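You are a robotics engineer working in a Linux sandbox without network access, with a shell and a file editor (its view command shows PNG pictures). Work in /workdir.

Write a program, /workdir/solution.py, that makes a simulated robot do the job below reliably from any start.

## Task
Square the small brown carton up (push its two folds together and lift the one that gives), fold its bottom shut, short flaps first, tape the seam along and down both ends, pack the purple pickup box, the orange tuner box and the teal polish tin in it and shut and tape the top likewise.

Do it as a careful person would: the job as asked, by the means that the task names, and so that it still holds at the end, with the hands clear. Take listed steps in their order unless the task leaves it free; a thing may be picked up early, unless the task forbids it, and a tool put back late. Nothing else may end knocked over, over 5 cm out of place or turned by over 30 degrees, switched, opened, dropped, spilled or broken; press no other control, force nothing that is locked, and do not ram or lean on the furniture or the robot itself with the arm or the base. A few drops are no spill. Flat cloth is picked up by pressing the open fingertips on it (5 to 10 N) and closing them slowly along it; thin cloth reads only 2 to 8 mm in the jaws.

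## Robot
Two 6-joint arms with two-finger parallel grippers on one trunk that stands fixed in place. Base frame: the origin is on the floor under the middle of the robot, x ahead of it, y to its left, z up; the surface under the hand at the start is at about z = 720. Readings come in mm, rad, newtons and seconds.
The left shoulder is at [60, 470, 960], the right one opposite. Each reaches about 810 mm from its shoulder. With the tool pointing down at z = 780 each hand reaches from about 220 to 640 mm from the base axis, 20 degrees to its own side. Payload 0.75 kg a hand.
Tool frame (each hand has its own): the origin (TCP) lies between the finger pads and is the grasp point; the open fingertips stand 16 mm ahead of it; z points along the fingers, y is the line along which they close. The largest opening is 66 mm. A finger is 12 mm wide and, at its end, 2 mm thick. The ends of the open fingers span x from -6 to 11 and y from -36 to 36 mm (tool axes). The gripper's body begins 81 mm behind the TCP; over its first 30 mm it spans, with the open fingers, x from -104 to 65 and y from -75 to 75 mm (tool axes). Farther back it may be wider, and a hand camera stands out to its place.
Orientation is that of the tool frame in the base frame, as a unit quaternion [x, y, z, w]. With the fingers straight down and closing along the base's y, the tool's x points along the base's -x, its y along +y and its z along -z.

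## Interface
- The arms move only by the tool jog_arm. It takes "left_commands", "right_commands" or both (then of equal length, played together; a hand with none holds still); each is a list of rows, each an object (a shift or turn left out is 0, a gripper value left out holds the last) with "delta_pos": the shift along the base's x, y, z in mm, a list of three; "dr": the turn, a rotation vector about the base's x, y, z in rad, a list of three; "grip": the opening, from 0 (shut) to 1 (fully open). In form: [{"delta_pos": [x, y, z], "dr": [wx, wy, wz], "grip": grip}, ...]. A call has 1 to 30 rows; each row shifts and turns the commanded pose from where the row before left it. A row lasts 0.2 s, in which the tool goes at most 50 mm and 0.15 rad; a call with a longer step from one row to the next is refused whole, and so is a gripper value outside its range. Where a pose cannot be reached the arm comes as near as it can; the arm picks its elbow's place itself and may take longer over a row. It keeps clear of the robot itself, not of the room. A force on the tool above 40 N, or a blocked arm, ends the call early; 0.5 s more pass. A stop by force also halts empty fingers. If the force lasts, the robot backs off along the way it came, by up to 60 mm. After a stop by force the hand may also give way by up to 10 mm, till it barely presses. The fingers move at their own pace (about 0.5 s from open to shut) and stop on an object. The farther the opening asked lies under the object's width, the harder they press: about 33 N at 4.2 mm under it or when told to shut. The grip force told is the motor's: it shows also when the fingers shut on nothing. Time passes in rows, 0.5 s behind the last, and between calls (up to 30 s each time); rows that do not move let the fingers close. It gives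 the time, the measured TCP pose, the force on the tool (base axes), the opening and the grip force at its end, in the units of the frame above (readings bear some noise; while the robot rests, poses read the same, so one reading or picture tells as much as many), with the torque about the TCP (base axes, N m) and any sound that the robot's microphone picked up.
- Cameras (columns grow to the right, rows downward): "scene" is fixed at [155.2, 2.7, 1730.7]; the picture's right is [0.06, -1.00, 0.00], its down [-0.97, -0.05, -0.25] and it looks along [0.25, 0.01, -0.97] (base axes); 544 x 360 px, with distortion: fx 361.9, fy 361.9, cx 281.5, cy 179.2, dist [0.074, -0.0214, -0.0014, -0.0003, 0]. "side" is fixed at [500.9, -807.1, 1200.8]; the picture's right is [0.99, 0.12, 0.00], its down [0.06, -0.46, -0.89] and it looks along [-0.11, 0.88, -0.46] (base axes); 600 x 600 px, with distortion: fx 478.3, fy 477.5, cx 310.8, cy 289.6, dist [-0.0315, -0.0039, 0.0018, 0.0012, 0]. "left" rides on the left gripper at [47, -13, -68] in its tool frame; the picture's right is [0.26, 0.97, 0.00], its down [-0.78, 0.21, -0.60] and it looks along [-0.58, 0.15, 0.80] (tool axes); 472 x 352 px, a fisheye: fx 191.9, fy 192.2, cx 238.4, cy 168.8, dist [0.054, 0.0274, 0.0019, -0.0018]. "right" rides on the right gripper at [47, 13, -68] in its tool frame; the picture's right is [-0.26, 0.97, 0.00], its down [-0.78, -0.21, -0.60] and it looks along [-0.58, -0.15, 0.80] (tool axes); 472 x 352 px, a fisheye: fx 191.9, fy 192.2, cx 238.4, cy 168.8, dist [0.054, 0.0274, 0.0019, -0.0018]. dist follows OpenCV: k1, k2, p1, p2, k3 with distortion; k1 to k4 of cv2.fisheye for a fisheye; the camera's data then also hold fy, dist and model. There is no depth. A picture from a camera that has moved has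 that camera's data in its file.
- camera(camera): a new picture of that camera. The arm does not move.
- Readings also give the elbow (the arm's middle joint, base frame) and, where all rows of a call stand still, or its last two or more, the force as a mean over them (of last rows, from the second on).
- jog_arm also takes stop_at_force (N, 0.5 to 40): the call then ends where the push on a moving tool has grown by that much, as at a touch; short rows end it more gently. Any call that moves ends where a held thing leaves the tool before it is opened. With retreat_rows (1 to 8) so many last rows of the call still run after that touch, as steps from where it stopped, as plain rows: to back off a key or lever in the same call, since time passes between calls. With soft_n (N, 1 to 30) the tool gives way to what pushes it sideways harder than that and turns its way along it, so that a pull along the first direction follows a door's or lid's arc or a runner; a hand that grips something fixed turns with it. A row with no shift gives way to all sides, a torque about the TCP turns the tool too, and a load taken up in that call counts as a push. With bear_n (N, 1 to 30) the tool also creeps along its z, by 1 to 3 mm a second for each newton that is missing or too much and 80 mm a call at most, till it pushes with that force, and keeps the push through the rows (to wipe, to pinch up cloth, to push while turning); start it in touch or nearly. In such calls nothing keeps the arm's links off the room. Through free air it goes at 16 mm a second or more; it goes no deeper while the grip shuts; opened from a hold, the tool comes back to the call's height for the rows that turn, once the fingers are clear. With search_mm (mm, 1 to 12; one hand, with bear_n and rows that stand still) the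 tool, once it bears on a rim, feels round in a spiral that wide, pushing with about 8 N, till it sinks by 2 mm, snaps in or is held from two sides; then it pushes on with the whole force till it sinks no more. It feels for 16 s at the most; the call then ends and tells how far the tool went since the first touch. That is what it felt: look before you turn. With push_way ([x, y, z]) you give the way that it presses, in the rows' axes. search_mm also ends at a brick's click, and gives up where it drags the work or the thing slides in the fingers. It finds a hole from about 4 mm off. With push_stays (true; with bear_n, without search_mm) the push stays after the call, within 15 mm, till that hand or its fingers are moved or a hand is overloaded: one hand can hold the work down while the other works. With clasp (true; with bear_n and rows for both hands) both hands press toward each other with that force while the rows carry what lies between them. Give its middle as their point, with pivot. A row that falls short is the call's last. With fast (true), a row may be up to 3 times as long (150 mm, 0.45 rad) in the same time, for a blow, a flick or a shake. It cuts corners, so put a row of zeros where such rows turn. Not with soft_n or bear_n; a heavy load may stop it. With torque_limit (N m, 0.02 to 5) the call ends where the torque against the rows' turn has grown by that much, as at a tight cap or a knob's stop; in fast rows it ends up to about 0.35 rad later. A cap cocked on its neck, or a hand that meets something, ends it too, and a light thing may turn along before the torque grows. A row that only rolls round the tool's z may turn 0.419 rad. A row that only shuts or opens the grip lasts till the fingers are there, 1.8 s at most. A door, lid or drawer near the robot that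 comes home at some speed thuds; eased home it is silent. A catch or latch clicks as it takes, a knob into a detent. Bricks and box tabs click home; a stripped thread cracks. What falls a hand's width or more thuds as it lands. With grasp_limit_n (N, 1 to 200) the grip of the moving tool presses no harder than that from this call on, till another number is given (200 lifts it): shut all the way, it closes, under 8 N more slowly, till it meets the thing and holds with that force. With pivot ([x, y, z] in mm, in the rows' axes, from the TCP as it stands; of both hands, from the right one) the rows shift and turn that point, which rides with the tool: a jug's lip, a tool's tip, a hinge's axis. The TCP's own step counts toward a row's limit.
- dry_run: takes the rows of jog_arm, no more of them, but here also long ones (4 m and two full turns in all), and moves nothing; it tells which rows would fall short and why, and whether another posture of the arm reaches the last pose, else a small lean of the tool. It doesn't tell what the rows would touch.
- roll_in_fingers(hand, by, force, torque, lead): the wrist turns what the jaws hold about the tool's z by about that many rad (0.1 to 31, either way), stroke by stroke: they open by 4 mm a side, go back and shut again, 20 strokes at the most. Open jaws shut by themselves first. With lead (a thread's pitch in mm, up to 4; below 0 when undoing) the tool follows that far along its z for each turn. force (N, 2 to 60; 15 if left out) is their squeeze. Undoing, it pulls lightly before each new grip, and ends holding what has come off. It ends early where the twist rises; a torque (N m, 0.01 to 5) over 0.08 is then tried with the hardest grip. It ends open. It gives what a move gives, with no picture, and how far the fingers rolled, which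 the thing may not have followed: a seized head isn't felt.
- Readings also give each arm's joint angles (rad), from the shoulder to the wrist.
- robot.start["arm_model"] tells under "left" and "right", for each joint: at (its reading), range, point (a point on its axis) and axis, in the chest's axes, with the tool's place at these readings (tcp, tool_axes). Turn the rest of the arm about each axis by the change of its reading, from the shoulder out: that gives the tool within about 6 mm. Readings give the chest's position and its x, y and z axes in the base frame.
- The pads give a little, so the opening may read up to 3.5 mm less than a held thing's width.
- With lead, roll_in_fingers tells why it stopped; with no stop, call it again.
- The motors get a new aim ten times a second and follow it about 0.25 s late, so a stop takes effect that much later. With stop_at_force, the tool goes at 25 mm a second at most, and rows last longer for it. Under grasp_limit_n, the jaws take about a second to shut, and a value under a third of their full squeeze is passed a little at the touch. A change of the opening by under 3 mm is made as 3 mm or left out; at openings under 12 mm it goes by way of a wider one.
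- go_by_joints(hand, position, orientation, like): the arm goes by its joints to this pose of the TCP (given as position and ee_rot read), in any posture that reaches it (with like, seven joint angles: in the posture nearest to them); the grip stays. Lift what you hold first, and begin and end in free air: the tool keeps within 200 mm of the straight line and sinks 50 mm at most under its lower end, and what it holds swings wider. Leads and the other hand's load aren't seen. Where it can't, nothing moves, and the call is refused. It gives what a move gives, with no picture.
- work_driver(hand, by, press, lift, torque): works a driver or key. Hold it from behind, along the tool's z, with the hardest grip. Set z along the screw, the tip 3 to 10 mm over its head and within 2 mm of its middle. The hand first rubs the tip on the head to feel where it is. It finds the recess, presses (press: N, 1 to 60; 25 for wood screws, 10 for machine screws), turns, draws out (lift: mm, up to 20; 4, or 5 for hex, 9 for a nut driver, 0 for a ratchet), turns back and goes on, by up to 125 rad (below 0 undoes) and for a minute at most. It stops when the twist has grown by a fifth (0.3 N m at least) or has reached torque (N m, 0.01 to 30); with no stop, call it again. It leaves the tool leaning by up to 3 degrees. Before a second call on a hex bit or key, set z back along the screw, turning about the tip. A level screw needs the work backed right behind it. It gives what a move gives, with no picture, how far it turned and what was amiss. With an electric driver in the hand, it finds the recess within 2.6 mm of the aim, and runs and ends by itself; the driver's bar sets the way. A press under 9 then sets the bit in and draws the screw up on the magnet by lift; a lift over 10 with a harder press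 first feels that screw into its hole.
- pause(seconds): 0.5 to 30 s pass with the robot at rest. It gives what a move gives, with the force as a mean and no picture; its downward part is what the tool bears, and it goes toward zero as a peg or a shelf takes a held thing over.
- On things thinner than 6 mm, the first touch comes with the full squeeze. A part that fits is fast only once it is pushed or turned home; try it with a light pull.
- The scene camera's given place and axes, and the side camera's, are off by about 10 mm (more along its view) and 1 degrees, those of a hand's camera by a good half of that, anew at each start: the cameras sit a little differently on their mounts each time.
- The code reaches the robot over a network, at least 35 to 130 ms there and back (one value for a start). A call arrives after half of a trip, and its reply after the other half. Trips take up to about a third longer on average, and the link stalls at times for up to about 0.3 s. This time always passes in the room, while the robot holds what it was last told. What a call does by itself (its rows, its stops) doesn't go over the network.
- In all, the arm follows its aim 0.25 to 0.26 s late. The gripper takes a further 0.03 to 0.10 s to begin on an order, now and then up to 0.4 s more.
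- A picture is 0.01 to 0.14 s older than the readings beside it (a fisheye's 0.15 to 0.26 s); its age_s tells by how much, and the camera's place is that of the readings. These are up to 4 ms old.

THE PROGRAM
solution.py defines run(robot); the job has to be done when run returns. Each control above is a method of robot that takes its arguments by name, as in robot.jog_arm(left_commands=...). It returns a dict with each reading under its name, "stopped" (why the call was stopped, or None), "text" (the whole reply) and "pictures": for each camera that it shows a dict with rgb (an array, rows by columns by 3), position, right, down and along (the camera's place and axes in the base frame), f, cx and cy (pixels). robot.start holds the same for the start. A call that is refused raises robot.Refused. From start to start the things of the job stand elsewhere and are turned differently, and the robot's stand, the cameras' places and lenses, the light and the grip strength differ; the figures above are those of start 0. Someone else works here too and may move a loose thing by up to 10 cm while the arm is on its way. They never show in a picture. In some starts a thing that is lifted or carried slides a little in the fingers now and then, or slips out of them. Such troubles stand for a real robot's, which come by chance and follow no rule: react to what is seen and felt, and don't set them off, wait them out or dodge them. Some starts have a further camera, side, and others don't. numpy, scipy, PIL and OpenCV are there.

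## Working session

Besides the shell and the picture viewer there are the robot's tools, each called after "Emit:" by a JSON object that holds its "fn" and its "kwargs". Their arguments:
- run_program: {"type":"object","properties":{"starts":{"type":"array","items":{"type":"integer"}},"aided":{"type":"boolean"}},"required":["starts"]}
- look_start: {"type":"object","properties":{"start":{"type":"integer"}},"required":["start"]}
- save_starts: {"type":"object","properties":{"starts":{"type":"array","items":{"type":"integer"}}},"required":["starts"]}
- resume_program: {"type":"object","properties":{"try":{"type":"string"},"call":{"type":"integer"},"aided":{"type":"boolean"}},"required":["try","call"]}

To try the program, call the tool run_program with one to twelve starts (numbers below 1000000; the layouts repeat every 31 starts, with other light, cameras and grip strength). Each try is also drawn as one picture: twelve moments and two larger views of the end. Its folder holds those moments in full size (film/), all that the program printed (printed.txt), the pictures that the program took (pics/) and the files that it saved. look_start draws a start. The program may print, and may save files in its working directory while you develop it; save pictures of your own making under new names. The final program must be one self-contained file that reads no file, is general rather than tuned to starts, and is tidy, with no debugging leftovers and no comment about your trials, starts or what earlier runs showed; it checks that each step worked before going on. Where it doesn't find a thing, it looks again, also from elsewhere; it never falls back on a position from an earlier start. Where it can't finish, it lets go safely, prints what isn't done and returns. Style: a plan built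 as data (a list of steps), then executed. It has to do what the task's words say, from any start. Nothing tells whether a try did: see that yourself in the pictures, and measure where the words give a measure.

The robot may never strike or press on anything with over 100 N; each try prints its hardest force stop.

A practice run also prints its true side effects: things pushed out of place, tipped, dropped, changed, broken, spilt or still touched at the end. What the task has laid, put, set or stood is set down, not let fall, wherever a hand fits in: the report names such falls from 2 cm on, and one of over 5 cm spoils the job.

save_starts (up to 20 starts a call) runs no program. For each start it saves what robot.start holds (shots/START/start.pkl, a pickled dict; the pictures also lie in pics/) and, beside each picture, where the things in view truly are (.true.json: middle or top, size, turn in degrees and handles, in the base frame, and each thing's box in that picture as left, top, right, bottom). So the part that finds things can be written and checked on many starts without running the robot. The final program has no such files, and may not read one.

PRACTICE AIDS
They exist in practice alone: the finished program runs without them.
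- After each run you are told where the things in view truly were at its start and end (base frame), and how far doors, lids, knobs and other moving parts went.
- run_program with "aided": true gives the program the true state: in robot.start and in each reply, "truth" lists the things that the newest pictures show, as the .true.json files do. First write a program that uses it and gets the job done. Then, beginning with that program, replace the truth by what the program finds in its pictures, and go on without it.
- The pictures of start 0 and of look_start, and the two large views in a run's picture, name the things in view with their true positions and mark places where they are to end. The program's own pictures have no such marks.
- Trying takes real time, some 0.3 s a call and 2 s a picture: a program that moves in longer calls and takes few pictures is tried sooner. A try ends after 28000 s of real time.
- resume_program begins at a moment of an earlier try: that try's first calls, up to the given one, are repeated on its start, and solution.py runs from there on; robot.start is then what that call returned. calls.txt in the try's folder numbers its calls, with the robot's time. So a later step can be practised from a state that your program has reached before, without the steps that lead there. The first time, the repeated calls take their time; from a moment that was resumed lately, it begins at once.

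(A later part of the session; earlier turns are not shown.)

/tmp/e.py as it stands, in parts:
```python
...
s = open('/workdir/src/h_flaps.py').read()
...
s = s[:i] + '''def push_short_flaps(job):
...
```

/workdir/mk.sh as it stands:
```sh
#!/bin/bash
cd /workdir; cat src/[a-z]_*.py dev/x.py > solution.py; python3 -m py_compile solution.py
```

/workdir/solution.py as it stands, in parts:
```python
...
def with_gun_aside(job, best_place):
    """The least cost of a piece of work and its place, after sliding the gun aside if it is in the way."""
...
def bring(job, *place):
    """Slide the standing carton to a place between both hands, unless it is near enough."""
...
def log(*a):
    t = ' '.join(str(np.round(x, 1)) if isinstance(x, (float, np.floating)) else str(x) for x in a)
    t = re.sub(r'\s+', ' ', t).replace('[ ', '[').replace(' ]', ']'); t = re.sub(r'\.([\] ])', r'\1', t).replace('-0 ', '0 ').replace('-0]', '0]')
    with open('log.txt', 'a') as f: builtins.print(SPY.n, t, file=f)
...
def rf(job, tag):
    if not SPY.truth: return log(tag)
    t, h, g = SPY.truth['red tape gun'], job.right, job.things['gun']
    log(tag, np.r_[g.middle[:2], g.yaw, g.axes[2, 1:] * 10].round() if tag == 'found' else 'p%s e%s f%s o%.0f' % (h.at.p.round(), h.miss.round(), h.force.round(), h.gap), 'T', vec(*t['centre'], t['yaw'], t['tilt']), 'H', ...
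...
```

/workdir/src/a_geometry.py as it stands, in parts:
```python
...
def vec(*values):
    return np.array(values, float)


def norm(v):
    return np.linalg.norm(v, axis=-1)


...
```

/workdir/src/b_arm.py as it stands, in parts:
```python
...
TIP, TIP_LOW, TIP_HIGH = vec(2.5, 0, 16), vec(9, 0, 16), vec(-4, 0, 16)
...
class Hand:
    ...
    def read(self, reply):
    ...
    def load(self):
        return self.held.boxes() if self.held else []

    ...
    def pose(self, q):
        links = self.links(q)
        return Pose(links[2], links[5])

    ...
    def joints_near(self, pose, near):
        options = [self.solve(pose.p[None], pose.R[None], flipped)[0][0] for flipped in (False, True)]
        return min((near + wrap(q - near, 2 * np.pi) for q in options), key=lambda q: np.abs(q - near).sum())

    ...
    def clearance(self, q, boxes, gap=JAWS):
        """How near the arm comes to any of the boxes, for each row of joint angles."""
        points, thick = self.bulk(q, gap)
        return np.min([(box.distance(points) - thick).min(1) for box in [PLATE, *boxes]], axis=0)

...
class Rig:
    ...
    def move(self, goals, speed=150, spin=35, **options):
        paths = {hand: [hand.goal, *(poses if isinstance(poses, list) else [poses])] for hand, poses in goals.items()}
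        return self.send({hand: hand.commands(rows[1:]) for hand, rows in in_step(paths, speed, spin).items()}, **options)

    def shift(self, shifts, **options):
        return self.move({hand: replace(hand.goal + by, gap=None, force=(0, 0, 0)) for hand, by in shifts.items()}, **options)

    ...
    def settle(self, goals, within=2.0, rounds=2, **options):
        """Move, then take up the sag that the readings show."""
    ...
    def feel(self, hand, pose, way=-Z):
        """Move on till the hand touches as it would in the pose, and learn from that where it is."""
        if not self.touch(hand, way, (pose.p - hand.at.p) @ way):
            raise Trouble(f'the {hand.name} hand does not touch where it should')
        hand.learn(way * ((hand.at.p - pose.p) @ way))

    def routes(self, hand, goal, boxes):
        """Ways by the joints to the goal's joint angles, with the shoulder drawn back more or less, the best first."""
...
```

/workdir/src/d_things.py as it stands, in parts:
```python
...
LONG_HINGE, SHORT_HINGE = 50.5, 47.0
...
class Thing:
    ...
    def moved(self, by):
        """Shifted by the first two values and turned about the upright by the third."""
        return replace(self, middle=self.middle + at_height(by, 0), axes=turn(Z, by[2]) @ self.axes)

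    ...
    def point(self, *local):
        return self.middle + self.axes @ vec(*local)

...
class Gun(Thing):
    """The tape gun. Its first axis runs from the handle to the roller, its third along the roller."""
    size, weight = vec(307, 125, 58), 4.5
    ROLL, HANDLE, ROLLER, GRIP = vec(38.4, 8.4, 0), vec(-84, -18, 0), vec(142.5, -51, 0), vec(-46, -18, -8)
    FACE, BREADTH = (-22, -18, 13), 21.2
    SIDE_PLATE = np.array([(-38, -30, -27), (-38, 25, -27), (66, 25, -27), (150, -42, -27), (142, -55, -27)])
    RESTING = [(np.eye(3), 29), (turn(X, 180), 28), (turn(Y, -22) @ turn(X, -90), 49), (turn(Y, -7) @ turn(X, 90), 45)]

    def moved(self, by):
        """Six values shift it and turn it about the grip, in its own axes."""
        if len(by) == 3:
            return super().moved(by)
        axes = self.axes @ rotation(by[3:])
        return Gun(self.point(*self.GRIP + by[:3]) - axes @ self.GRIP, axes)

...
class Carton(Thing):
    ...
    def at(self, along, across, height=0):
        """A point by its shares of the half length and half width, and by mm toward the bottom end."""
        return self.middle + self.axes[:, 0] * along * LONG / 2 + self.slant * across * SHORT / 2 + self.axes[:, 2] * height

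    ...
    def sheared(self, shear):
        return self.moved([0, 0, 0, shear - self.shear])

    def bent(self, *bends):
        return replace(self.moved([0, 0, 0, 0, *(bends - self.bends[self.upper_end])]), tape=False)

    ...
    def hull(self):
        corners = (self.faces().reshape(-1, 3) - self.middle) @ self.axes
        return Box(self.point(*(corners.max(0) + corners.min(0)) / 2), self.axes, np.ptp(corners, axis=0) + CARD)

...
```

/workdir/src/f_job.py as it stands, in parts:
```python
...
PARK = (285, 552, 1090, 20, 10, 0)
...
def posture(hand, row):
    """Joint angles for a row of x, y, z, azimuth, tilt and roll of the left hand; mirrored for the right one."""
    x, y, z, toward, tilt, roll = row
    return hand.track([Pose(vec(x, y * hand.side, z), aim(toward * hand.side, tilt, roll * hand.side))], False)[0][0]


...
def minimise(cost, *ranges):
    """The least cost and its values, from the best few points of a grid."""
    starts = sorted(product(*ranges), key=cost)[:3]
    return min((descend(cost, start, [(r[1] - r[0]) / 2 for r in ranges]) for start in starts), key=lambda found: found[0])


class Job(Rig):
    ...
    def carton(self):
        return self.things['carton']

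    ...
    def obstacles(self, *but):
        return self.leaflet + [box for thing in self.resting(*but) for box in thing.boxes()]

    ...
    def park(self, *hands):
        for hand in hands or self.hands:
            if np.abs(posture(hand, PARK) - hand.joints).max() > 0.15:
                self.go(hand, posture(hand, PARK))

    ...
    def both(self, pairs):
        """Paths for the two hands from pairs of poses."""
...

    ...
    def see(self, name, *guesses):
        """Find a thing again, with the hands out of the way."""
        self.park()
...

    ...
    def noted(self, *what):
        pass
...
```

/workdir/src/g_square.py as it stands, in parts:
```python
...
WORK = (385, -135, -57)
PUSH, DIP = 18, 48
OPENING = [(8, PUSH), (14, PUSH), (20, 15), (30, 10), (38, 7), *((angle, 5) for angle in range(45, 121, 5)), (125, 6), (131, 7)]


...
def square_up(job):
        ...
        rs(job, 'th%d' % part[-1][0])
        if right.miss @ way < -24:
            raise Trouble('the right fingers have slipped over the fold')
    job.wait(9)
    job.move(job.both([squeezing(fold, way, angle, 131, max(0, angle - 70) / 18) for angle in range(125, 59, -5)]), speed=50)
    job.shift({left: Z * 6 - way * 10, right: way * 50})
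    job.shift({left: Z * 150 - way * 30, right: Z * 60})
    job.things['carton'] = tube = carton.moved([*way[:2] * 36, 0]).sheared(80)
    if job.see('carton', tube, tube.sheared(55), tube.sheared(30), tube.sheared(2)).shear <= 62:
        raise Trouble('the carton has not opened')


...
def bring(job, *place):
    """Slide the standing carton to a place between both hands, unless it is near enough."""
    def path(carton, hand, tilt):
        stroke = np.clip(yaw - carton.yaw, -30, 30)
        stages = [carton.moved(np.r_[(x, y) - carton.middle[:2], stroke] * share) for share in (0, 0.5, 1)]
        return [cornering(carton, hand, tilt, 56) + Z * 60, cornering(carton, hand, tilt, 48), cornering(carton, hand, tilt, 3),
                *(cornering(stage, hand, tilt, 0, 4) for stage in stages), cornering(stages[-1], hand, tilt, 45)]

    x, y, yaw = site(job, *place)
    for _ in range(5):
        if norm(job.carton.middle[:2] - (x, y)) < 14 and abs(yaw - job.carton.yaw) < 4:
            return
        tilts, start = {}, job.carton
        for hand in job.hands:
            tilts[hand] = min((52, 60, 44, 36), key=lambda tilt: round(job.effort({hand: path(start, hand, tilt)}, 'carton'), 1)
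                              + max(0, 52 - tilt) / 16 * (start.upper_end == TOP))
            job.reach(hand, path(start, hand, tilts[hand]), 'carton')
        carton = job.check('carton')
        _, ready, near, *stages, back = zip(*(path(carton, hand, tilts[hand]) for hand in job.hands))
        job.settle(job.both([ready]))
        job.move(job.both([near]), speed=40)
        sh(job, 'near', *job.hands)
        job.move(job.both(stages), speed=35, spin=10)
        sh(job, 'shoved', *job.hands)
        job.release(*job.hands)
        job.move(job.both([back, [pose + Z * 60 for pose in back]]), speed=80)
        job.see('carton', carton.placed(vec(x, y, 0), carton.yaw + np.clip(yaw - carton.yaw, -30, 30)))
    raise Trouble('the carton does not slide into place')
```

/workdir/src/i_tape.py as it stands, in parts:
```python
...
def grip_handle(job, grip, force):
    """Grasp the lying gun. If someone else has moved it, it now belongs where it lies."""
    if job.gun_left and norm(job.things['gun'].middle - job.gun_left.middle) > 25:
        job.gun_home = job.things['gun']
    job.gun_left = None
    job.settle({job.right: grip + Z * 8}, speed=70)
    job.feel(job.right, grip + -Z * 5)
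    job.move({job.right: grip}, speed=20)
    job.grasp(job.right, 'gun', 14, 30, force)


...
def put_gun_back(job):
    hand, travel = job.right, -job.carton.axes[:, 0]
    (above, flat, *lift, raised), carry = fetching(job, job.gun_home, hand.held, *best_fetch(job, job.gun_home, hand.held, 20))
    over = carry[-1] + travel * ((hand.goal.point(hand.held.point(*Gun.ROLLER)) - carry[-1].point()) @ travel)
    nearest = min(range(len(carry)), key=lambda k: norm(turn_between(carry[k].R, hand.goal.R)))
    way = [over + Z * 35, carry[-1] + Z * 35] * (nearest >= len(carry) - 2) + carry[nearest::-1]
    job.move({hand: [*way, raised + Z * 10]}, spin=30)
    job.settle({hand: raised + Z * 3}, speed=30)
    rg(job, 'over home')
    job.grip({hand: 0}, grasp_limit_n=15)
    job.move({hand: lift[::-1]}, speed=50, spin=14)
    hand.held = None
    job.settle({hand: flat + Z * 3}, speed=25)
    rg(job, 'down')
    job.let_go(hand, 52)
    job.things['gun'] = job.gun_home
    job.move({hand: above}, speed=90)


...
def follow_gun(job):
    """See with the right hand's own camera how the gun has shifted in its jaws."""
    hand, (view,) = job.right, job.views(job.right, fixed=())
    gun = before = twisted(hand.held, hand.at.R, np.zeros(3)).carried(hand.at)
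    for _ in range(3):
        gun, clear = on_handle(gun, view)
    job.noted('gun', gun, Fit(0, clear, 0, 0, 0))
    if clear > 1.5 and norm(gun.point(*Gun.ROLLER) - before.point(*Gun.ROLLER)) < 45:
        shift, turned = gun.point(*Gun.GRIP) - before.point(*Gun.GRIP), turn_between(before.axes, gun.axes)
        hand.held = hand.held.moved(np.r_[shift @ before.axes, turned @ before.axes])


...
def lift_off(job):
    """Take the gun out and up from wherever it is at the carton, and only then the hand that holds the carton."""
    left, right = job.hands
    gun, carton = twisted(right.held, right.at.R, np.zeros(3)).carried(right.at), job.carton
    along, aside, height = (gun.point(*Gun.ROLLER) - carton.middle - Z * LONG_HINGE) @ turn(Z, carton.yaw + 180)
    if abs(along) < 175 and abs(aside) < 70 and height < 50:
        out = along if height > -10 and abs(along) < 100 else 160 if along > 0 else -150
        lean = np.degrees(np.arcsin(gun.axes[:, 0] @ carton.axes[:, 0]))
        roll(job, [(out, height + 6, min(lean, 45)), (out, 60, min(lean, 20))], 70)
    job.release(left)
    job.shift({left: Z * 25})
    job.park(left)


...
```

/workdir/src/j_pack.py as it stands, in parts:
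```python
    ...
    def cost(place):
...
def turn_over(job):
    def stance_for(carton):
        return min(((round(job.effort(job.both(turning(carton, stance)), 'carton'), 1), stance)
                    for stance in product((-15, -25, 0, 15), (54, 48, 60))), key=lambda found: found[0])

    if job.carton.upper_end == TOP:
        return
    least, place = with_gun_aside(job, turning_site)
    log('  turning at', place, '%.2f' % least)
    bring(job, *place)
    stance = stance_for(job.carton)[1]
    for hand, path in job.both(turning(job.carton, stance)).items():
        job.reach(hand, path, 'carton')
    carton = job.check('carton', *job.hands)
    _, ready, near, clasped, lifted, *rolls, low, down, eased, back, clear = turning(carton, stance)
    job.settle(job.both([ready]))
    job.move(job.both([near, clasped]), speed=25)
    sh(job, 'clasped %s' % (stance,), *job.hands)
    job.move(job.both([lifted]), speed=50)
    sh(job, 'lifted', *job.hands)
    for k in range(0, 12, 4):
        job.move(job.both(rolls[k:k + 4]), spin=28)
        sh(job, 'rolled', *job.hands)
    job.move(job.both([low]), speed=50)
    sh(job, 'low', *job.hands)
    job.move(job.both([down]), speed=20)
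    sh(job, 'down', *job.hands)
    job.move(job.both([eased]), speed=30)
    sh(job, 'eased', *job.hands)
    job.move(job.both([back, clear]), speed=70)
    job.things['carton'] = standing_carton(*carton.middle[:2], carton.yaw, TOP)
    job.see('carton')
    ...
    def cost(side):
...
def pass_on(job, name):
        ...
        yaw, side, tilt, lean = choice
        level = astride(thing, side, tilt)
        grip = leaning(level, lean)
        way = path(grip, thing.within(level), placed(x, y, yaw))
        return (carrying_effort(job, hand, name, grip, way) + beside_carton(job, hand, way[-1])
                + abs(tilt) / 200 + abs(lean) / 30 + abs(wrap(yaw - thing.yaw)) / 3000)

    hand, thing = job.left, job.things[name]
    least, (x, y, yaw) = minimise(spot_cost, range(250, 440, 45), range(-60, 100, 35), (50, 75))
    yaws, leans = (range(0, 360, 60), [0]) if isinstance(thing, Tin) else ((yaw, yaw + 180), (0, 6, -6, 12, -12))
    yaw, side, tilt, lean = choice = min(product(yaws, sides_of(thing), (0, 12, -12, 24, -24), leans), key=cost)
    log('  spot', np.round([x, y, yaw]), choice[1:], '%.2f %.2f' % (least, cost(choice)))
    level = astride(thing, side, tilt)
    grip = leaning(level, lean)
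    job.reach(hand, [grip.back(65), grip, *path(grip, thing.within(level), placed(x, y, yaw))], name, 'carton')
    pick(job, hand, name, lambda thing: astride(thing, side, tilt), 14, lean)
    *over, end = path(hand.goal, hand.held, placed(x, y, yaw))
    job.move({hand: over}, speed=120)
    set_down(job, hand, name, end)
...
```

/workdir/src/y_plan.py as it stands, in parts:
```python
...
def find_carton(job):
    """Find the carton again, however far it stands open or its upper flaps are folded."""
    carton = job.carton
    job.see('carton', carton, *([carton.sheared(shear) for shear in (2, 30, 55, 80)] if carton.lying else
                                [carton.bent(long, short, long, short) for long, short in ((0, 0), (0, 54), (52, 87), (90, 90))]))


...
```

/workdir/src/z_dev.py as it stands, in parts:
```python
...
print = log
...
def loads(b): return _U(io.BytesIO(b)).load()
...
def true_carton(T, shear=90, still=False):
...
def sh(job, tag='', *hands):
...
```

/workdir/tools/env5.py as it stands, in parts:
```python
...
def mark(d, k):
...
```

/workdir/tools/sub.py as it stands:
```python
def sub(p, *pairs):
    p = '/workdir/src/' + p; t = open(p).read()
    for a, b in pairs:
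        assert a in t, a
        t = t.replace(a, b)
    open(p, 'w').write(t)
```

View /workdir/view/m.png

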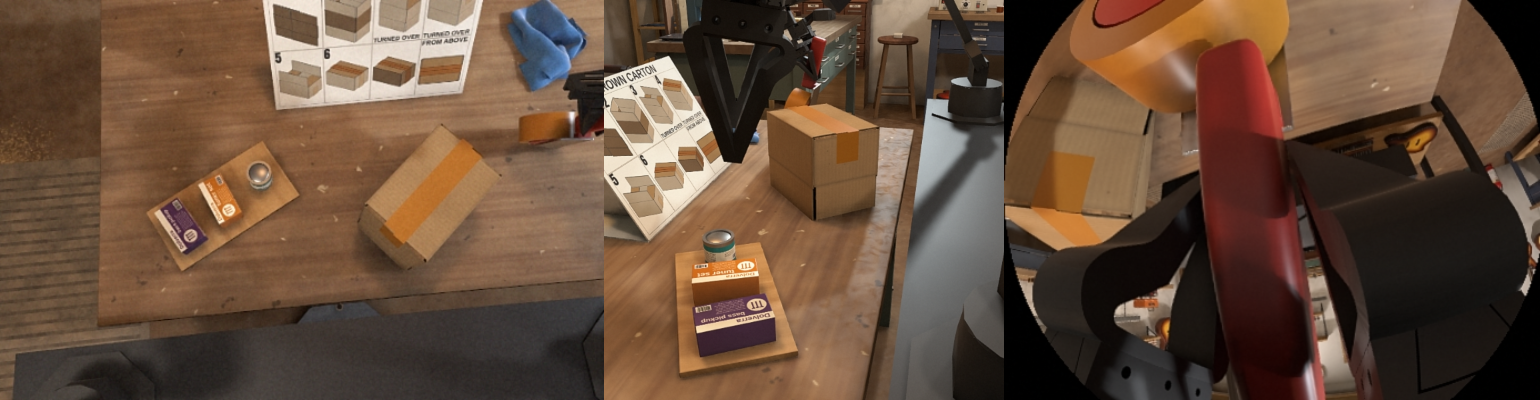

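```bash
cd /workdir; cat > tools/t_out.py <<'E'
exec(open('/workdir/tools/env5.py').read())
job = mark('092_start109', 5)
for f in ('s0372_right', 's0525_right'):
    p, T, hands = pickle.load(open('/workdir/runs/092_start109/%s.pkl' % f, 'rb')); job.left, job.right = job.hands = loads(hands)
    c = true_carton(T); c.middle = c.middle + job.shift0; job.things['carton'] = c.bent(90, 90, 90, 90); h = job.left
    q = h.joints_near(h.at + Z * 25, h.joints); h.joints = q
    boxes = job.obstacles() + [job.carton.hull()]
    print(f, 'at', h.at.p, np.degrees(q), 'hull', job.carton.hull().middle, job.carton.hull().size)
    for fault, flips, legs in job.routes(h, posture(h, PARK), boxes)[:2]:
        Q = np.concatenate(legs); print(' fault', round(fault, 1), flips, [len(l) for l in legs], h.clearance(Q, job.carton.boxes(), 66).round())
        print(np.array([h.pose(x).point(TIP) for x in Q[:14:2]]).round().tolist())
E
python3 tools/t_out.py; grep -n "def hull" -A8 src/d_things.py
```

```text
s0372_right at [423.9 -85.6 905.7] [ 44.2  50.3  53.   60.2  56.8 -39. ] hull [ 380.5 -138.3  806.3] [223.  147.1 174.5]
 fault 0 False [2, 17, 2] [  6.   6.   6.  58.  95. 135. 174. 212. 250. 287. 324. 347. 342. 334. 326. 308. 288. 270. 254. 254. 254.]
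[[419.0, -98.0, 921.0], [419.0, -98.0, 921.0], [469.0, -13.0, 961.0], [499.0, 79.0, 995.0], [508.0, 176.0, 1023.0], [497.0, 272.0, 1045.0], [466.0, 361.0, 1061.0]]
 fault 0 False [2, 18, 3] [  6.   6.   6.  58.  99. 139. 178. 215. 251. 288. 323. 357. 360. 355. 348. 341. 325. 308. 292. 279. 279. 267. 254.]
[[419.0, -98.0, 921.0], [419.0, -98.0, 921.0], [466.0, -19.0, 969.0], [495.0, 69.0, 1010.0], [505.0, 160.0, 1044.0], [495.0, 251.0, 1072.0], [468.0, 337.0, 1092.0]]
s0525_right at [428.  -60.3 905.9] [ 41.9  47.   59.   61.5  58.  -43.2] hull [ 385.9 -115.   806.3] [222.8 147.  174.5]
 fault 0 False [2, 16, 2] [  7.   7.   7.  59.  96. 134. 172. 210. 248. 287. 324. 336. 329. 322. 306. 287. 269. 254. 254. 254.]
[[423.0, -72.0, 921.0], [423.0, -72.0, 921.0], [468.0, 15.0, 962.0], [493.0, 111.0, 996.0], [497.0, 209.0, 1024.0], [479.0, 304.0, 1045.0], [442.0, 393.0, 1060.0]]
 fault 0 False [2, 18, 3] [  7.   7.   7.  55.  95. 131. 167. 202. 236. 271. 305. 338. 351. 347. 341. 334. 319. 304. 291. 279. 279. 267. 254.]
[[423.0, -72.0, 921.0], [423.0, -72.0, 921.0], [464.0, 4.0, 967.0], [488.0, 88.0, 1007.0], [495.0, 175.0, 1040.0], [484.0, 261.0, 1066.0], [457.0, 343.0, 1086.0]]
223:    def hull(self):
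224-        corners = (self.faces().reshape(-1, 3) - self.middle) @ self.axes
225-        return Box(self.point(*(corners.max(0) + corners.min(0)) / 2), self.axes, np.ptp(corners, axis=0) + CARD)
226-
227-    def boxes(self):
228-        return [Box(f.mean(0), np.column_stack([unit(f[1] - f[0]), unit(f[3] - f[0]), unit(np.cross(f[1] - f[0], f[3] - f[0]))]),
229-                    vec(norm(f[1] - f[0]), norm(f[3] - f[0]), 2 * CARD)) for f in self.faces()]
230-
231-    def paint(self):
```

```bash
cd /workdir; python3 - <<'E'
exec(open('/workdir/tools/sub.py').read())
sub('d_things.py',("vec(142.5, -51, 0), vec(-46, -18, -8)","vec(142.5, -51, 0), vec(-46, -18, -4)"))
sub('i_tape.py',
("    job.settle({job.right: grip + Z * 8}, speed=70)\n    job.feel(job.right, grip + -Z * 5)","    job.settle({job.right: grip + Z * 4}, speed=70)\n    job.feel(job.right, grip + -Z * 9)"),
("hand.held = hand.held.moved(np.r_[shift @ before.axes, turned @ before.axes])","hand.held = hand.held.moved(np.r_[shift @ before.axes, np.clip(turned @ before.axes, (-45, -45, -1.5), (45, 45, 1.5))])"),
('''how the gun has shifted in its jaws."""''','''how the gun has shifted in its jaws. A twist in them does not last."""'''),
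("job.move({hand: [*way, raised + Z * 10]}, spin=30)","job.move({hand: [*way, raised + Z * 40]}, spin=30)"),
("""    job.shift({left: Z * 25})
    job.park(left)
""","""    job.shift({left: Z * np.clip(carton.middle[2] + LONG_HINGE + 75 - left.at.p[2], 0, 60)})
    job.park(left)
    sh(job, 'left off')
"""))
E
grep -n "GRIP" src/*.py | cut -c1-170; awk '$1>=95 && $1<=190' runs/092_start100/log.txt | cut -c1-170; awk '$1>=690 && $1<=760' runs/092_start105/log.txt | cut -c1-170
```

```text
src/d_things.py:97:    ROLL, HANDLE, ROLLER, GRIP = vec(38.4, 8.4, 0), vec(-84, -18, 0), vec(142.5, -51, 0), vec(-46, -18, -4)
src/d_things.py:107:        return Gun(self.point(*self.GRIP + by[:3]) - axes @ self.GRIP, axes)
src/i_tape.py:25:    return Gun(-axes @ Gun.GRIP, axes)
src/i_tape.py:49:        return Pose(gun.point(*Gun.GRIP) + shift, axes @ held_gun(min(steep, pitch)).axes.T)
src/i_tape.py:180:        shift, turned = gun.point(*Gun.GRIP) - before.point(*Gun.GRIP), turn_between(before.axes, gun.axes)
src/z_dev.py:96:    log(re.sub(r'\.\d+|,', '', str(tag)), 'R%s L%.0f t%.0f y%.0f' % (r.round(), np.degrees(np.arctan2(-g.axes[:, 0] @ T, -g.axes[2, 0])), np.degrees(g.axe
95 ramp l e[-1 0 0] f[-4 14 7] o40 r e[4 1 2] f[1 -18 -1] o40 C[428 -52 727] d-82 th3
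96 ramp l e[-1 0 0] f[-3 14 5] o40 r e[5 1 1] f[1 -17 4] o40 C[428 -52 726] d-82 th2
97 th14 l tip[4 0] e[0 0] f[-15 7] r tip[4 -1] e[1 -3] f[17 -1] z [4 4] near 4 th12 x-2
98 th38 l tip[2 0] e[0 0] f[0 15] r tip[4 0] e[4 -2] f[7 0] z [4 4] near 4 th36 x-2
100 th131 l tip[1 1] e[0 -5] f[-5 -3] r tip[7 6] e[-5 -3] f[6 2] z [3 120] near 120 th135 x0
108  look carton m0.43 n299 err [0 10 -1] th-10 C[428 -27 794] d-81 th92
108 == 2 stand it on end t239
115  look carton m0.37 n357 err [0 9 0] th-10 C[428 -27 794] d-81 th92
115 stand it on end: the carton has moved
115 TROUBLE [('stand_up', 1675), ('check', 1393)] 
120  l e[1 -2 5] f[0 0 0] r e[-2 -2 -7] f[0 -2 0] o40 C[428 -27 794] d-81 th92
128  look carton m0.44 n300 err [0 9 0] th-10 C[428 -27 794] d-81 th92
135  look carton m0.37 n358 err [0 8 0] th-9 C[428 -27 794] d-81 th92
135 stand it on end: the carton has moved
135 TROUBLE [('stand_up', 1675), ('check', 1393)] 
140  l e[3 -2 10] f[1 1 0] r e[-2 -2 -7] f[-1 -2 0] o40 C[428 -27 794] d-81 th92
148  look carton m0.45 n290 err [0 8 0] th-9 C[428 -27 794] d-81 th92
155  look carton m0.37 n355 err [0 7 0] th-9 C[428 -27 794] d-81 th92
155 stand it on end: the carton has moved
155 TROUBLE [('stand_up', 1675), ('check', 1393)] 
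160  l e[3 -2 10] f[1 0 -1] r e[-2 -3 -7] f[-1 -1 2] o40 C[428 -27 794] d-81 th92
168  look carton m0.61 n286 err [0 -4 0] th-2 C[428 -27 794] d-81 th92
175  look carton m0.59 n339 err [0 -3 0] th-1 C[428 -27 794] d-81 th92
178 pinched r e[1 3 2] f[1 0 0] o2 C[428 -26 794] d-81 th92
183 low r e[1 1 2] f[1 1 -3] o2 C[407 -113 850] d-41 tip4 th74 B[0 0 0 -4]
185 down r e[1 -1 1] f[0 -1 1] o36 C[405 -123 841] d-41 th75
694  look carton m0.57 n223 err [1 -4 -1] th0 [1 -1 2 2] C[425 -193 772] d-56 th88
698  look carton m0.63 n145 err [0 -3 -1] th-1 [-1 2 2 2] C[426 -193 772] d-56 th89 B[0 90 90 90]
702 near l e[3 0 6] f[-5 5 2] o40 r e[1 -1 -2] f[-2 -1 2] o39 C[426 -194 772] d-56 th89
703 shoved l e[6 1 3] f[5 -1 -3] o40 r e[2 -2 -1] f[-2 -4 0] o39 C[422 -192 772] d-53 th89
709  look carton m0.57 n222 err [0 -4 -1] th0 [1 0 1 2] C[428 -195 772] d-57 th88
713  look carton m0.61 n143 err [0 -3 0] th-1 [0 2 2 2] C[428 -195 772] d-56 th89 B[0 90 90 90]
717 near l e[1 -1 6] f[-5 5 2] o40 r e[1 0 -1] f[-3 -1 2] o39 C[428 -195 772] d-56 th89
718 shoved l e[4 2 4] f[6 -2 0] o40 r e[1 0 -1] f[-2 -3 2] o40 C[421 -191 772] d-53 th89
724  look carton m0.57 n222 err [0 -4 0] th0 [1 -1 2 1] C[427 -195 772] d-57 th88
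728  look carton m0.59 n143 err [0 -3 0] th-1 [0 2 2 2] C[426 -195 772] d-57 th89 B[0 90 90 90]
732 near l e[2 -1 5] f[-5 6 4] o39 r e[0 -1 0] f[-3 -1 0] o39 C[427 -196 772] d-57 th89
733 shoved l e[5 2 1] f[6 -1 -2] o39 r e[0 -1 0] f[-2 -4 3] o39 C[421 -192 772] d-54 th89
739  look carton m0.58 n224 err [0 -4 -1] th0 [1 -1 2 1] C[426 -193 772] d-56 th88
739 pack the tin: the carton does not slide into place
739 TROUBLE [('pack', 2505), ('bring', 1734)] [(588, 'purple pickup box')]
744  l e[12 -6 12] f[2 0 1] r e[-2 -1 -6] f[0 0 -1] C[426 -193 772] d-56 th88
748  look carton m0.57 n224 err [0 -4 -1] th0 [1 -1 1 1] C[426 -193 772] d-56 th88
752  look carton m0.61 n146 err [0 -3 -1] th-1 [0 2 2 2] C[426 -194 772] d-56 th89 B[0 90 90 90]
756 near l e[3 1 6] f[-6 6 3] o40 r e[0 -1 -1] f[-2 -1 1] o40 C[426 -194 772] d-56 th89
757 shoved l e[7 2 2] f[6 -2 -2] o40 r e[-1 0 -1] f[-2 -2 1] o40 C[421 -192 772] d-54 th89
```

```bash
cd /workdir; python3 - <<'E'
exec(open('/workdir/tools/sub.py').read())
sub('g_square.py',
("""    for _ in range(5):
        if norm(job.carton.middle[:2] - (x, y)) < 14 and abs(yaw - job.carton.yaw) < 4:""",
"""    for slack in (1, 1, 1.3, 1.6, 2, 2.3):
        if norm(job.carton.middle[:2] - (x, y)) < 14 * slack and abs(yaw - job.carton.yaw) < 4 * slack:"""),
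("job.see('carton', tube, tube.sheared(55), tube.sheared(30), tube.sheared(2)).shear","job.see('carton', *map(tube.sheared, SHEARS)).shear"),
("PUSH, DIP = 18, 48\n","PUSH, DIP = 18, 48\nSHEARS = (80, 92, 68, 55, 30, 2)\n"))
sub('y_plan.py',("[carton.sheared(shear) for shear in (2, 30, 55, 80)] if carton.lying","map(carton.sheared, SHEARS) if carton.lying"))
E
cat src/k_fallen.py; grep -n "def sheared" -A12 src/d_things.py; grep -n "log(\|noted\|# dev" src/[a-y]_*.py | cut -c1-120; head -24 src/a_geometry.py
```

```text
# ---------------------------------------------------------------------------------------------------------------------
# Recovering the gun after it has slipped out of the hand
# ---------------------------------------------------------------------------------------------------------------------
GUN_LOOKOUTS = [(480, 650, 1060, 0, 20, 0), (480, 400, 1060, 0, 20, 0), (280, 400, 1060, 0, 8, 0)]
FREE_SPOT, BUTT, HANGING = vec(445, -490, 0), vec(-112, -18, 0), 264

# Stages of laying the hanging gun down: its lean, how far its end has trailed, the height to spare and the hand's tilt.
LAYING = [(0, 0, 32, 25), (25, 12, 14, 25), (45, 15, 19, 20), (65, 15, 27, 10), (90, 15, 35, 0)]


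def find_fallen_gun(job):
    hand = job.right
    job.park()
    views = job.views(hand, fixed=['scene'])
    for row in GUN_LOOKOUTS:
        job.go(hand, posture(hand, row))
        views += job.views(hand, fixed=())
    gun = spot_fallen([job.masked(view, 'gun') for view in views], vec(540, -500, 0), 380)
    if not gun:
        raise Trouble('the gun is not to be seen')
    job.things['gun'] = gun
    rf(job, 'found')
    return gun


def easiest(job, paths):
    """Bring the right hand to the start of the easiest of the paths, or of the first among equals. Gives the rest of it."""
    costs = [job.effort({job.right: path}, 'gun') + lack(600 - max(map(job.right.span, path)), 60) + k / 50
             for k, path in enumerate(paths)]
    path = paths[int(np.argmin(costs))]
    log('  easiest', round(min(costs), 2), path[1].p.round(), path[1].R[:, 2].round(2), max(map(job.right.span, path)))
    job.reach(job.right, path, 'gun')
    return path[1:]


def reaching_out(hand, point, yaws):
    """Poses at the point, turned to any of the yaws, with the fingers pointing more or less away from the shoulder."""
    return [Pose(point, turn(np.cross(point - hand.shoulder, Z), tilt) @ aim(yaw, 0)) for tilt in (0, 12, 24, 36) for yaw in yaws]


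def topple(job, gun):
    """Tip the gun off its edge with a rising push: onto its side plate, unless that leads well away from the free spot."""
    hand, way = job.right, gun.axes[:, 2] * np.sign(gun.axes[:, 2] @ (FREE_SPOT - gun.middle) - 80)
    poses = reaching_out(hand, at_height(gun.point(*Gun.ROLL), TABLE + 106), gun.yaw + np.arange(0, 360, 90))
    beside, *push = easiest(job, [[replace(pose + (way * ahead + Z * up), gap=0) for ahead, up in (
        (-55, 60), (-55, -30), (45, 25), (45, 60))] for pose in poses])
    job.settle({hand: beside}, speed=70)
    job.move({hand: push}, speed=50)


def haul(job, gun):
    """Slide the gun to the free spot, by its handle or by its roller."""
    hand = job.right
    poses = [pose for local, askew in ((vec(-80, -18, 0), 0), (vec(137, -46, 0), -30)) for pose in reaching_out(
        hand, at_height(gun.point(*local), TABLE + 27), azimuth(gun.axes @ heading(askew)) + vec(0, 180))]
    grip, end = easiest(job, [[replace(pose.back(90), gap=JAWS), pose, pose + at_height(FREE_SPOT - gun.middle, 0)] for pose in poses])
    job.settle({hand: grip}, speed=60)
    job.grasp(hand, 'gun', 10, 55)
    rf(job, 'hauling')
    job.move({hand: end}, speed=70)
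    rf(job, 'hauled')
    job.let_go(hand, JAWS)
    job.things['gun'] = gun.placed(FREE_SPOT, gun.yaw)
    job.move({hand: end.back(90)}, speed=90)


def lay_over(job, gun):
    """Lift the gun by the butt till it hangs, turn it, and lay it toward the robot with its roller's end trailing."""
    def path(roll):
        grip = Pose(at_height(gun.point(*BUTT), TABLE + (27 if upset else 35)), aim(yaw, 0, roll))
        up, last = grip.p + gun.axes[:, 0] * 110 + Z * (HANGING + 15), yaw + np.clip(wrap(-yaw), -162, 162)
        turning = [Pose(up, aim(angle, 0, roll)) for angle in np.linspace(yaw, last, 5)]
        laying = [Pose(FREE_SPOT + heading(last) * (125 - HANGING * sind(lean) - trail) + Z * (TABLE + HANGING * cosd(lean) + high),
                       aim(last, tilt, roll)) for lean, trail, high, tilt in LAYING]
        return [replace(grip + Z * 90, gap=JAWS), grip, *turning, *laying]

    hand, upset = job.right, gun.axes[2, 2] < 0
    yaw = gun.yaw + 180 * upset
    grip, *way = easiest(job, [path(0), path(180)])
    job.settle({hand: grip}, speed=60)
    job.grasp(hand, 'gun', 14, 30, 15)
    rf(job, 'butt')
    job.move({hand: way[:1]}, speed=70, spin=30)  # dev
    rf(job, 'up')
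    job.move({hand: way[1:-4]}, speed=70, spin=30)
    rf(job, 'hanging')
    for pose in way[-4:]:  # dev
        job.move({hand: pose}, speed=60)  # dev
        rf(job, 'laying')
    job.let_go(hand, JAWS)
    job.things['gun'] = job.gun_home.placed(FREE_SPOT - 40 * X, 0)
    job.shift({hand: Z * 90}, speed=90)


def recover_gun(job):
    """Bring the gun back to lying flat within easy reach, with its handle toward the robot."""
    for _ in range(7):
        gun = find_fallen_gun(job)
        ready = gun.axes[2, 2] > 0.5 and abs(gun.yaw) < 25
        if abs(gun.axes[2, 2]) < 0.5:
            topple(job, gun)
        elif norm((gun.middle - FREE_SPOT)[:2]) > (90 if ready else 45):
            haul(job, gun)
        elif not ready:
            lay_over(job, gun)
        else:
            job.gun_astray = False
            job.find_again('gun')
            return
    raise Trouble('the gun does not come to lie as it should')
209:    def sheared(self, shear):
210-        return self.moved([0, 0, 0, shear - self.shear])
211-
212-    def bent(self, *bends):
213-        return replace(self.moved([0, 0, 0, 0, *(bends - self.bends[self.upper_end])]), tape=False)
214-
215-    def sealed(self):
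216-        return replace(self.bent(90, 90, 90, 90), tape=True)
217-
218-    def rivals(self, views):
219-        """Folded long flaps may be taped down or may have sprung up, which looks much alike from above."""
220-        folded = not self.lying and self.bends[self.upper_end, [FRONT, BACK]].max() > 42
221-        return [self, self.sealed(), self.bent(52, 87, 52, 87)] if folded else [self]
src/b_arm.py:253:                    log('  sag', hand.name, hand.sag.round())
src/c_vision.py:74:        red, green, blue = np.log(cv2.GaussianBlur(self.rgb.astype(np.float32), (0, 0), 0.7) + 6).tra
src/c_vision.py:110:        weakest = np.log(self.rgb.min(2) + 6.0)
src/c_vision.py:224:    score = np.log((found + 0.15) / 0.4).sum() - 0.5 * (((values - guess)[free] / spread[free]) ** 2
src/e_sight.py:132:    log('  fallen', *['%d:%s' % (c, np.r_[g.middle[:2], g.yaw, g.axes[2, 1:] * 10].round()) for c, g 
src/f_job.py:64:    calibrated, gun_astray = True, False  # dev
src/f_job.py:130:        self.noted(name, found, result)
src/f_job.py:148:    def noted(self, *what):
src/g_square.py:112:    log('  best', best, round(least, 2), 'now', round(opening_effort(job, job.carton), 2))
src/h_flaps.py:107:    log('  stances', *stances.values())
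src/i_tape.py:178:    job.noted('gun', gun, Fit(0, clear, 0, 0, 0))
src/i_tape.py:192:    job.noted('gun', twisted(hand.held, hand.at.R, np.zeros(3)).carried(hand.at), Fit(0, share, 0, 0, 
src/i_tape.py:308:    log('  stripe', view.name, (best * 100).round())
src/j_pack.py:47:    log('  turning at', place, '%.2f' % least)
src/j_pack.py:187:    log('  spot', np.round([x, y, yaw]), choice[1:], '%.2f %.2f' % (least, cost(choice)))
src/k_fallen.py:33:    log('  easiest', round(min(costs), 2), path[1].p.round(), path[1].R[:, 2].round(2), max(map(job.r
src/k_fallen.py:85:    job.move({hand: way[:1]}, speed=70, spin=30)  # dev
src/k_fallen.py:89:    for pose in way[-4:]:  # dev
src/k_fallen.py:90:        job.move({hand: pose}, speed=60)  # dev
src/y_plan.py:69:            job.noted_trouble(trouble)
import re
from copy import copy
from dataclasses import dataclass, replace
from functools import cached_property
from itertools import product

import cv2
import numpy as np
from scipy.spatial.transform import Rotation

# ---------------------------------------------------------------------------------------------------------------------
# Geometry. Lengths are in mm, forces in N, and angles in degrees except those of joints.
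# ---------------------------------------------------------------------------------------------------------------------
X, Y, Z = np.eye(3)
TABLE = 720.0


def vec(*values):
    return np.array(values, float)


def norm(v):
    return np.linalg.norm(v, axis=-1)
```

```bash
cd /workdir; python3 - <<'E'
exec(open('/workdir/tools/sub.py').read())
sub('k_fallen.py',
("""    job.move({hand: way[:1]}, speed=70, spin=30)  # dev
    rf(job, 'up')
    job.move({hand: way[1:-4]}, speed=70, spin=30)
    rf(job, 'hanging')
    for pose in way[-4:]:  # dev
        job.move({hand: pose}, speed=60)  # dev
        rf(job, 'laying')
""","""    job.move({hand: way[:-4]}, speed=70, spin=30)
    rf(job, 'hanging')
    job.move({hand: way[-4:]}, speed=60)
    rf(job, 'laid')
"""))
sub('j_pack.py',
("""    for k in range(0, 12, 4):
        job.move(job.both(rolls[k:k + 4]), spin=28)
        sh(job, 'rolled', *job.hands)
""","""    job.move(job.both(rolls), spin=28)
    sh(job, 'rolled', *job.hands)
"""),
("""    least, place = with_gun_aside(job, turning_site)
    log('  turning at', place, '%.2f' % least)
    bring(job, *place)
""","""    bring(job, *with_gun_aside(job, turning_site)[1])
"""),
("least, (x, y, yaw) = minimise(spot_cost","_, (x, y, yaw) = minimise(spot_cost"),
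("yaw, side, tilt, lean = choice = min(","yaw, side, tilt, lean = min("),
("log('  spot', np.round([x, y, yaw]), choice[1:], '%.2f %.2f' % (least, cost(choice)))","log('  spot', np.round([x, y, yaw]), side, tilt, lean, '%.2f' % cost((yaw, side, tilt, lean)))"))
sub('f_job.py',("""    def noted(self, *what):
        pass

""",""),("    calibrated, gun_astray = True, False  # dev\n",""))
sub('b_arm.py',("                    log('  sag', hand.name, hand.sag.round())\n",""))
E
grep -n "rolls, low" src/j_pack.py; cat > final.sh <<'E'
#!/bin/bash
# the clean program: the source without the harness and its log lines
cd /workdir; cat src/[a-y]_*.py | grep -vE '^\s*(sh|rg|ri|rs|rf|log)\(|\.noted(_trouble)?\(|# dev$' > solution.py; python3 -m py_compile solution.py && wc -l solution.py
E
chmod +x final.sh; ./final.sh; python3 -m pyflakes solution.py 2>&1 | head; python3 tools/undef.py 2>&1 | head; awk 'length>130' solution.py | wc -l; cat dev/drop.py; cp tools/env4.py /dev/null; head -12 tools/env4.py
```

```text
51:    _, ready, near, clasped, lifted, *rolls, low, down, eased, back, clear = turning(carton, stance)
2659 solution.py
python3.13: No module named pyflakes
unused local i in in_step 141
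unused local self in joints_near 243
unused local pose in joints_near 243
unused local elbow in bulk 254
unused local wrist in bulk 254
unused local points in clearance 262
unused local thick in clearance 262
unused local tcp in boxes 267
unused local tool in boxes 267
unused local first in send 322
13
def drop_gun(job):
    hand, held, gun = job.right, held_gun(PITCH), job.things['gun']
    job.flat = job.carton; job.things['carton'] = standing_carton(*TAPING, BOTTOM)
    twist, draw, sense = best_fetch(job, gun, held)
    job.reach(hand, sum(fetching(job, gun, held, twist, draw, sense), []), 'gun')
    twist += gun.yaw - gun_below(job).yaw
    (_, grip, *lift), carry = fetching(job, job.things['gun'], held, twist, draw, sense)
    grip_handle(job, grip, 15); hand.held = held
    job.settle({hand: lift}, speed=60, spin=15); job.grasp(hand, 'gun', 14, 30)
    k = 1 + int(abs(job.gun_home.middle[0] * 1000)) % 6
    job.move({hand: carry[:k]}, spin=30)
    job.things['gun'] = held.carried(hand.at).laid(); log('drop at', k, job.things['gun'].middle.round())
    job.let_go(hand, JAWS); job.wait(2); job.things['carton'] = job.flat; job.park()
    job.gun_astray = True
PLAN[1:] = [('drop', drop_gun), ('recover', recover_gun), ('straighten', straighten_gun)]
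exec(open('/workdir/tools/env2.py').read())
_z = open('/workdir/src/z_dev.py').read()
exec(_z[_z.index('def true_carton'):_z.index('def true_things')]); exec(_z[_z.index('def gun_true'):_z.index('def true_gun')])
def job_of(d):
    m = pickle.load(open(d + '/marks.pkl', 'rb')); return loads(m[max(m)][1])
def shots(d, *ns):
    job = job_of(d); V = []
    for n in ns:
        f, = _g.glob('%s/s%04d_*.pkl' % (d, n)); v, t = shot(f, None, job.errors); V.append(v); job.left, job.right = job.hands = loads(pickle.load(open(f, 'rb'))[2])
    return job, V, t
def crop(im, px, half, scale):
    x, y = (np.asarray(px) * scale).astype(int); im = cv2.copyMakeBorder(im, half, half, half, half, cv2.BORDER_CONSTANT); x = np.clip(x, 0, im.shape[1] - 2 * half); y = np.clip(y, 0, im.shape[0] - 2 * half); return im[y:y + 2 * half, x:x + 2 * half]
```

```bash
cd /workdir; echo "Job.noted = lambda *a: None" >> tools/env5.py; echo "RETRY=1; ATTEMPTS=4" > dev/x.py; ./mk.sh
```

```text
(no output)
```

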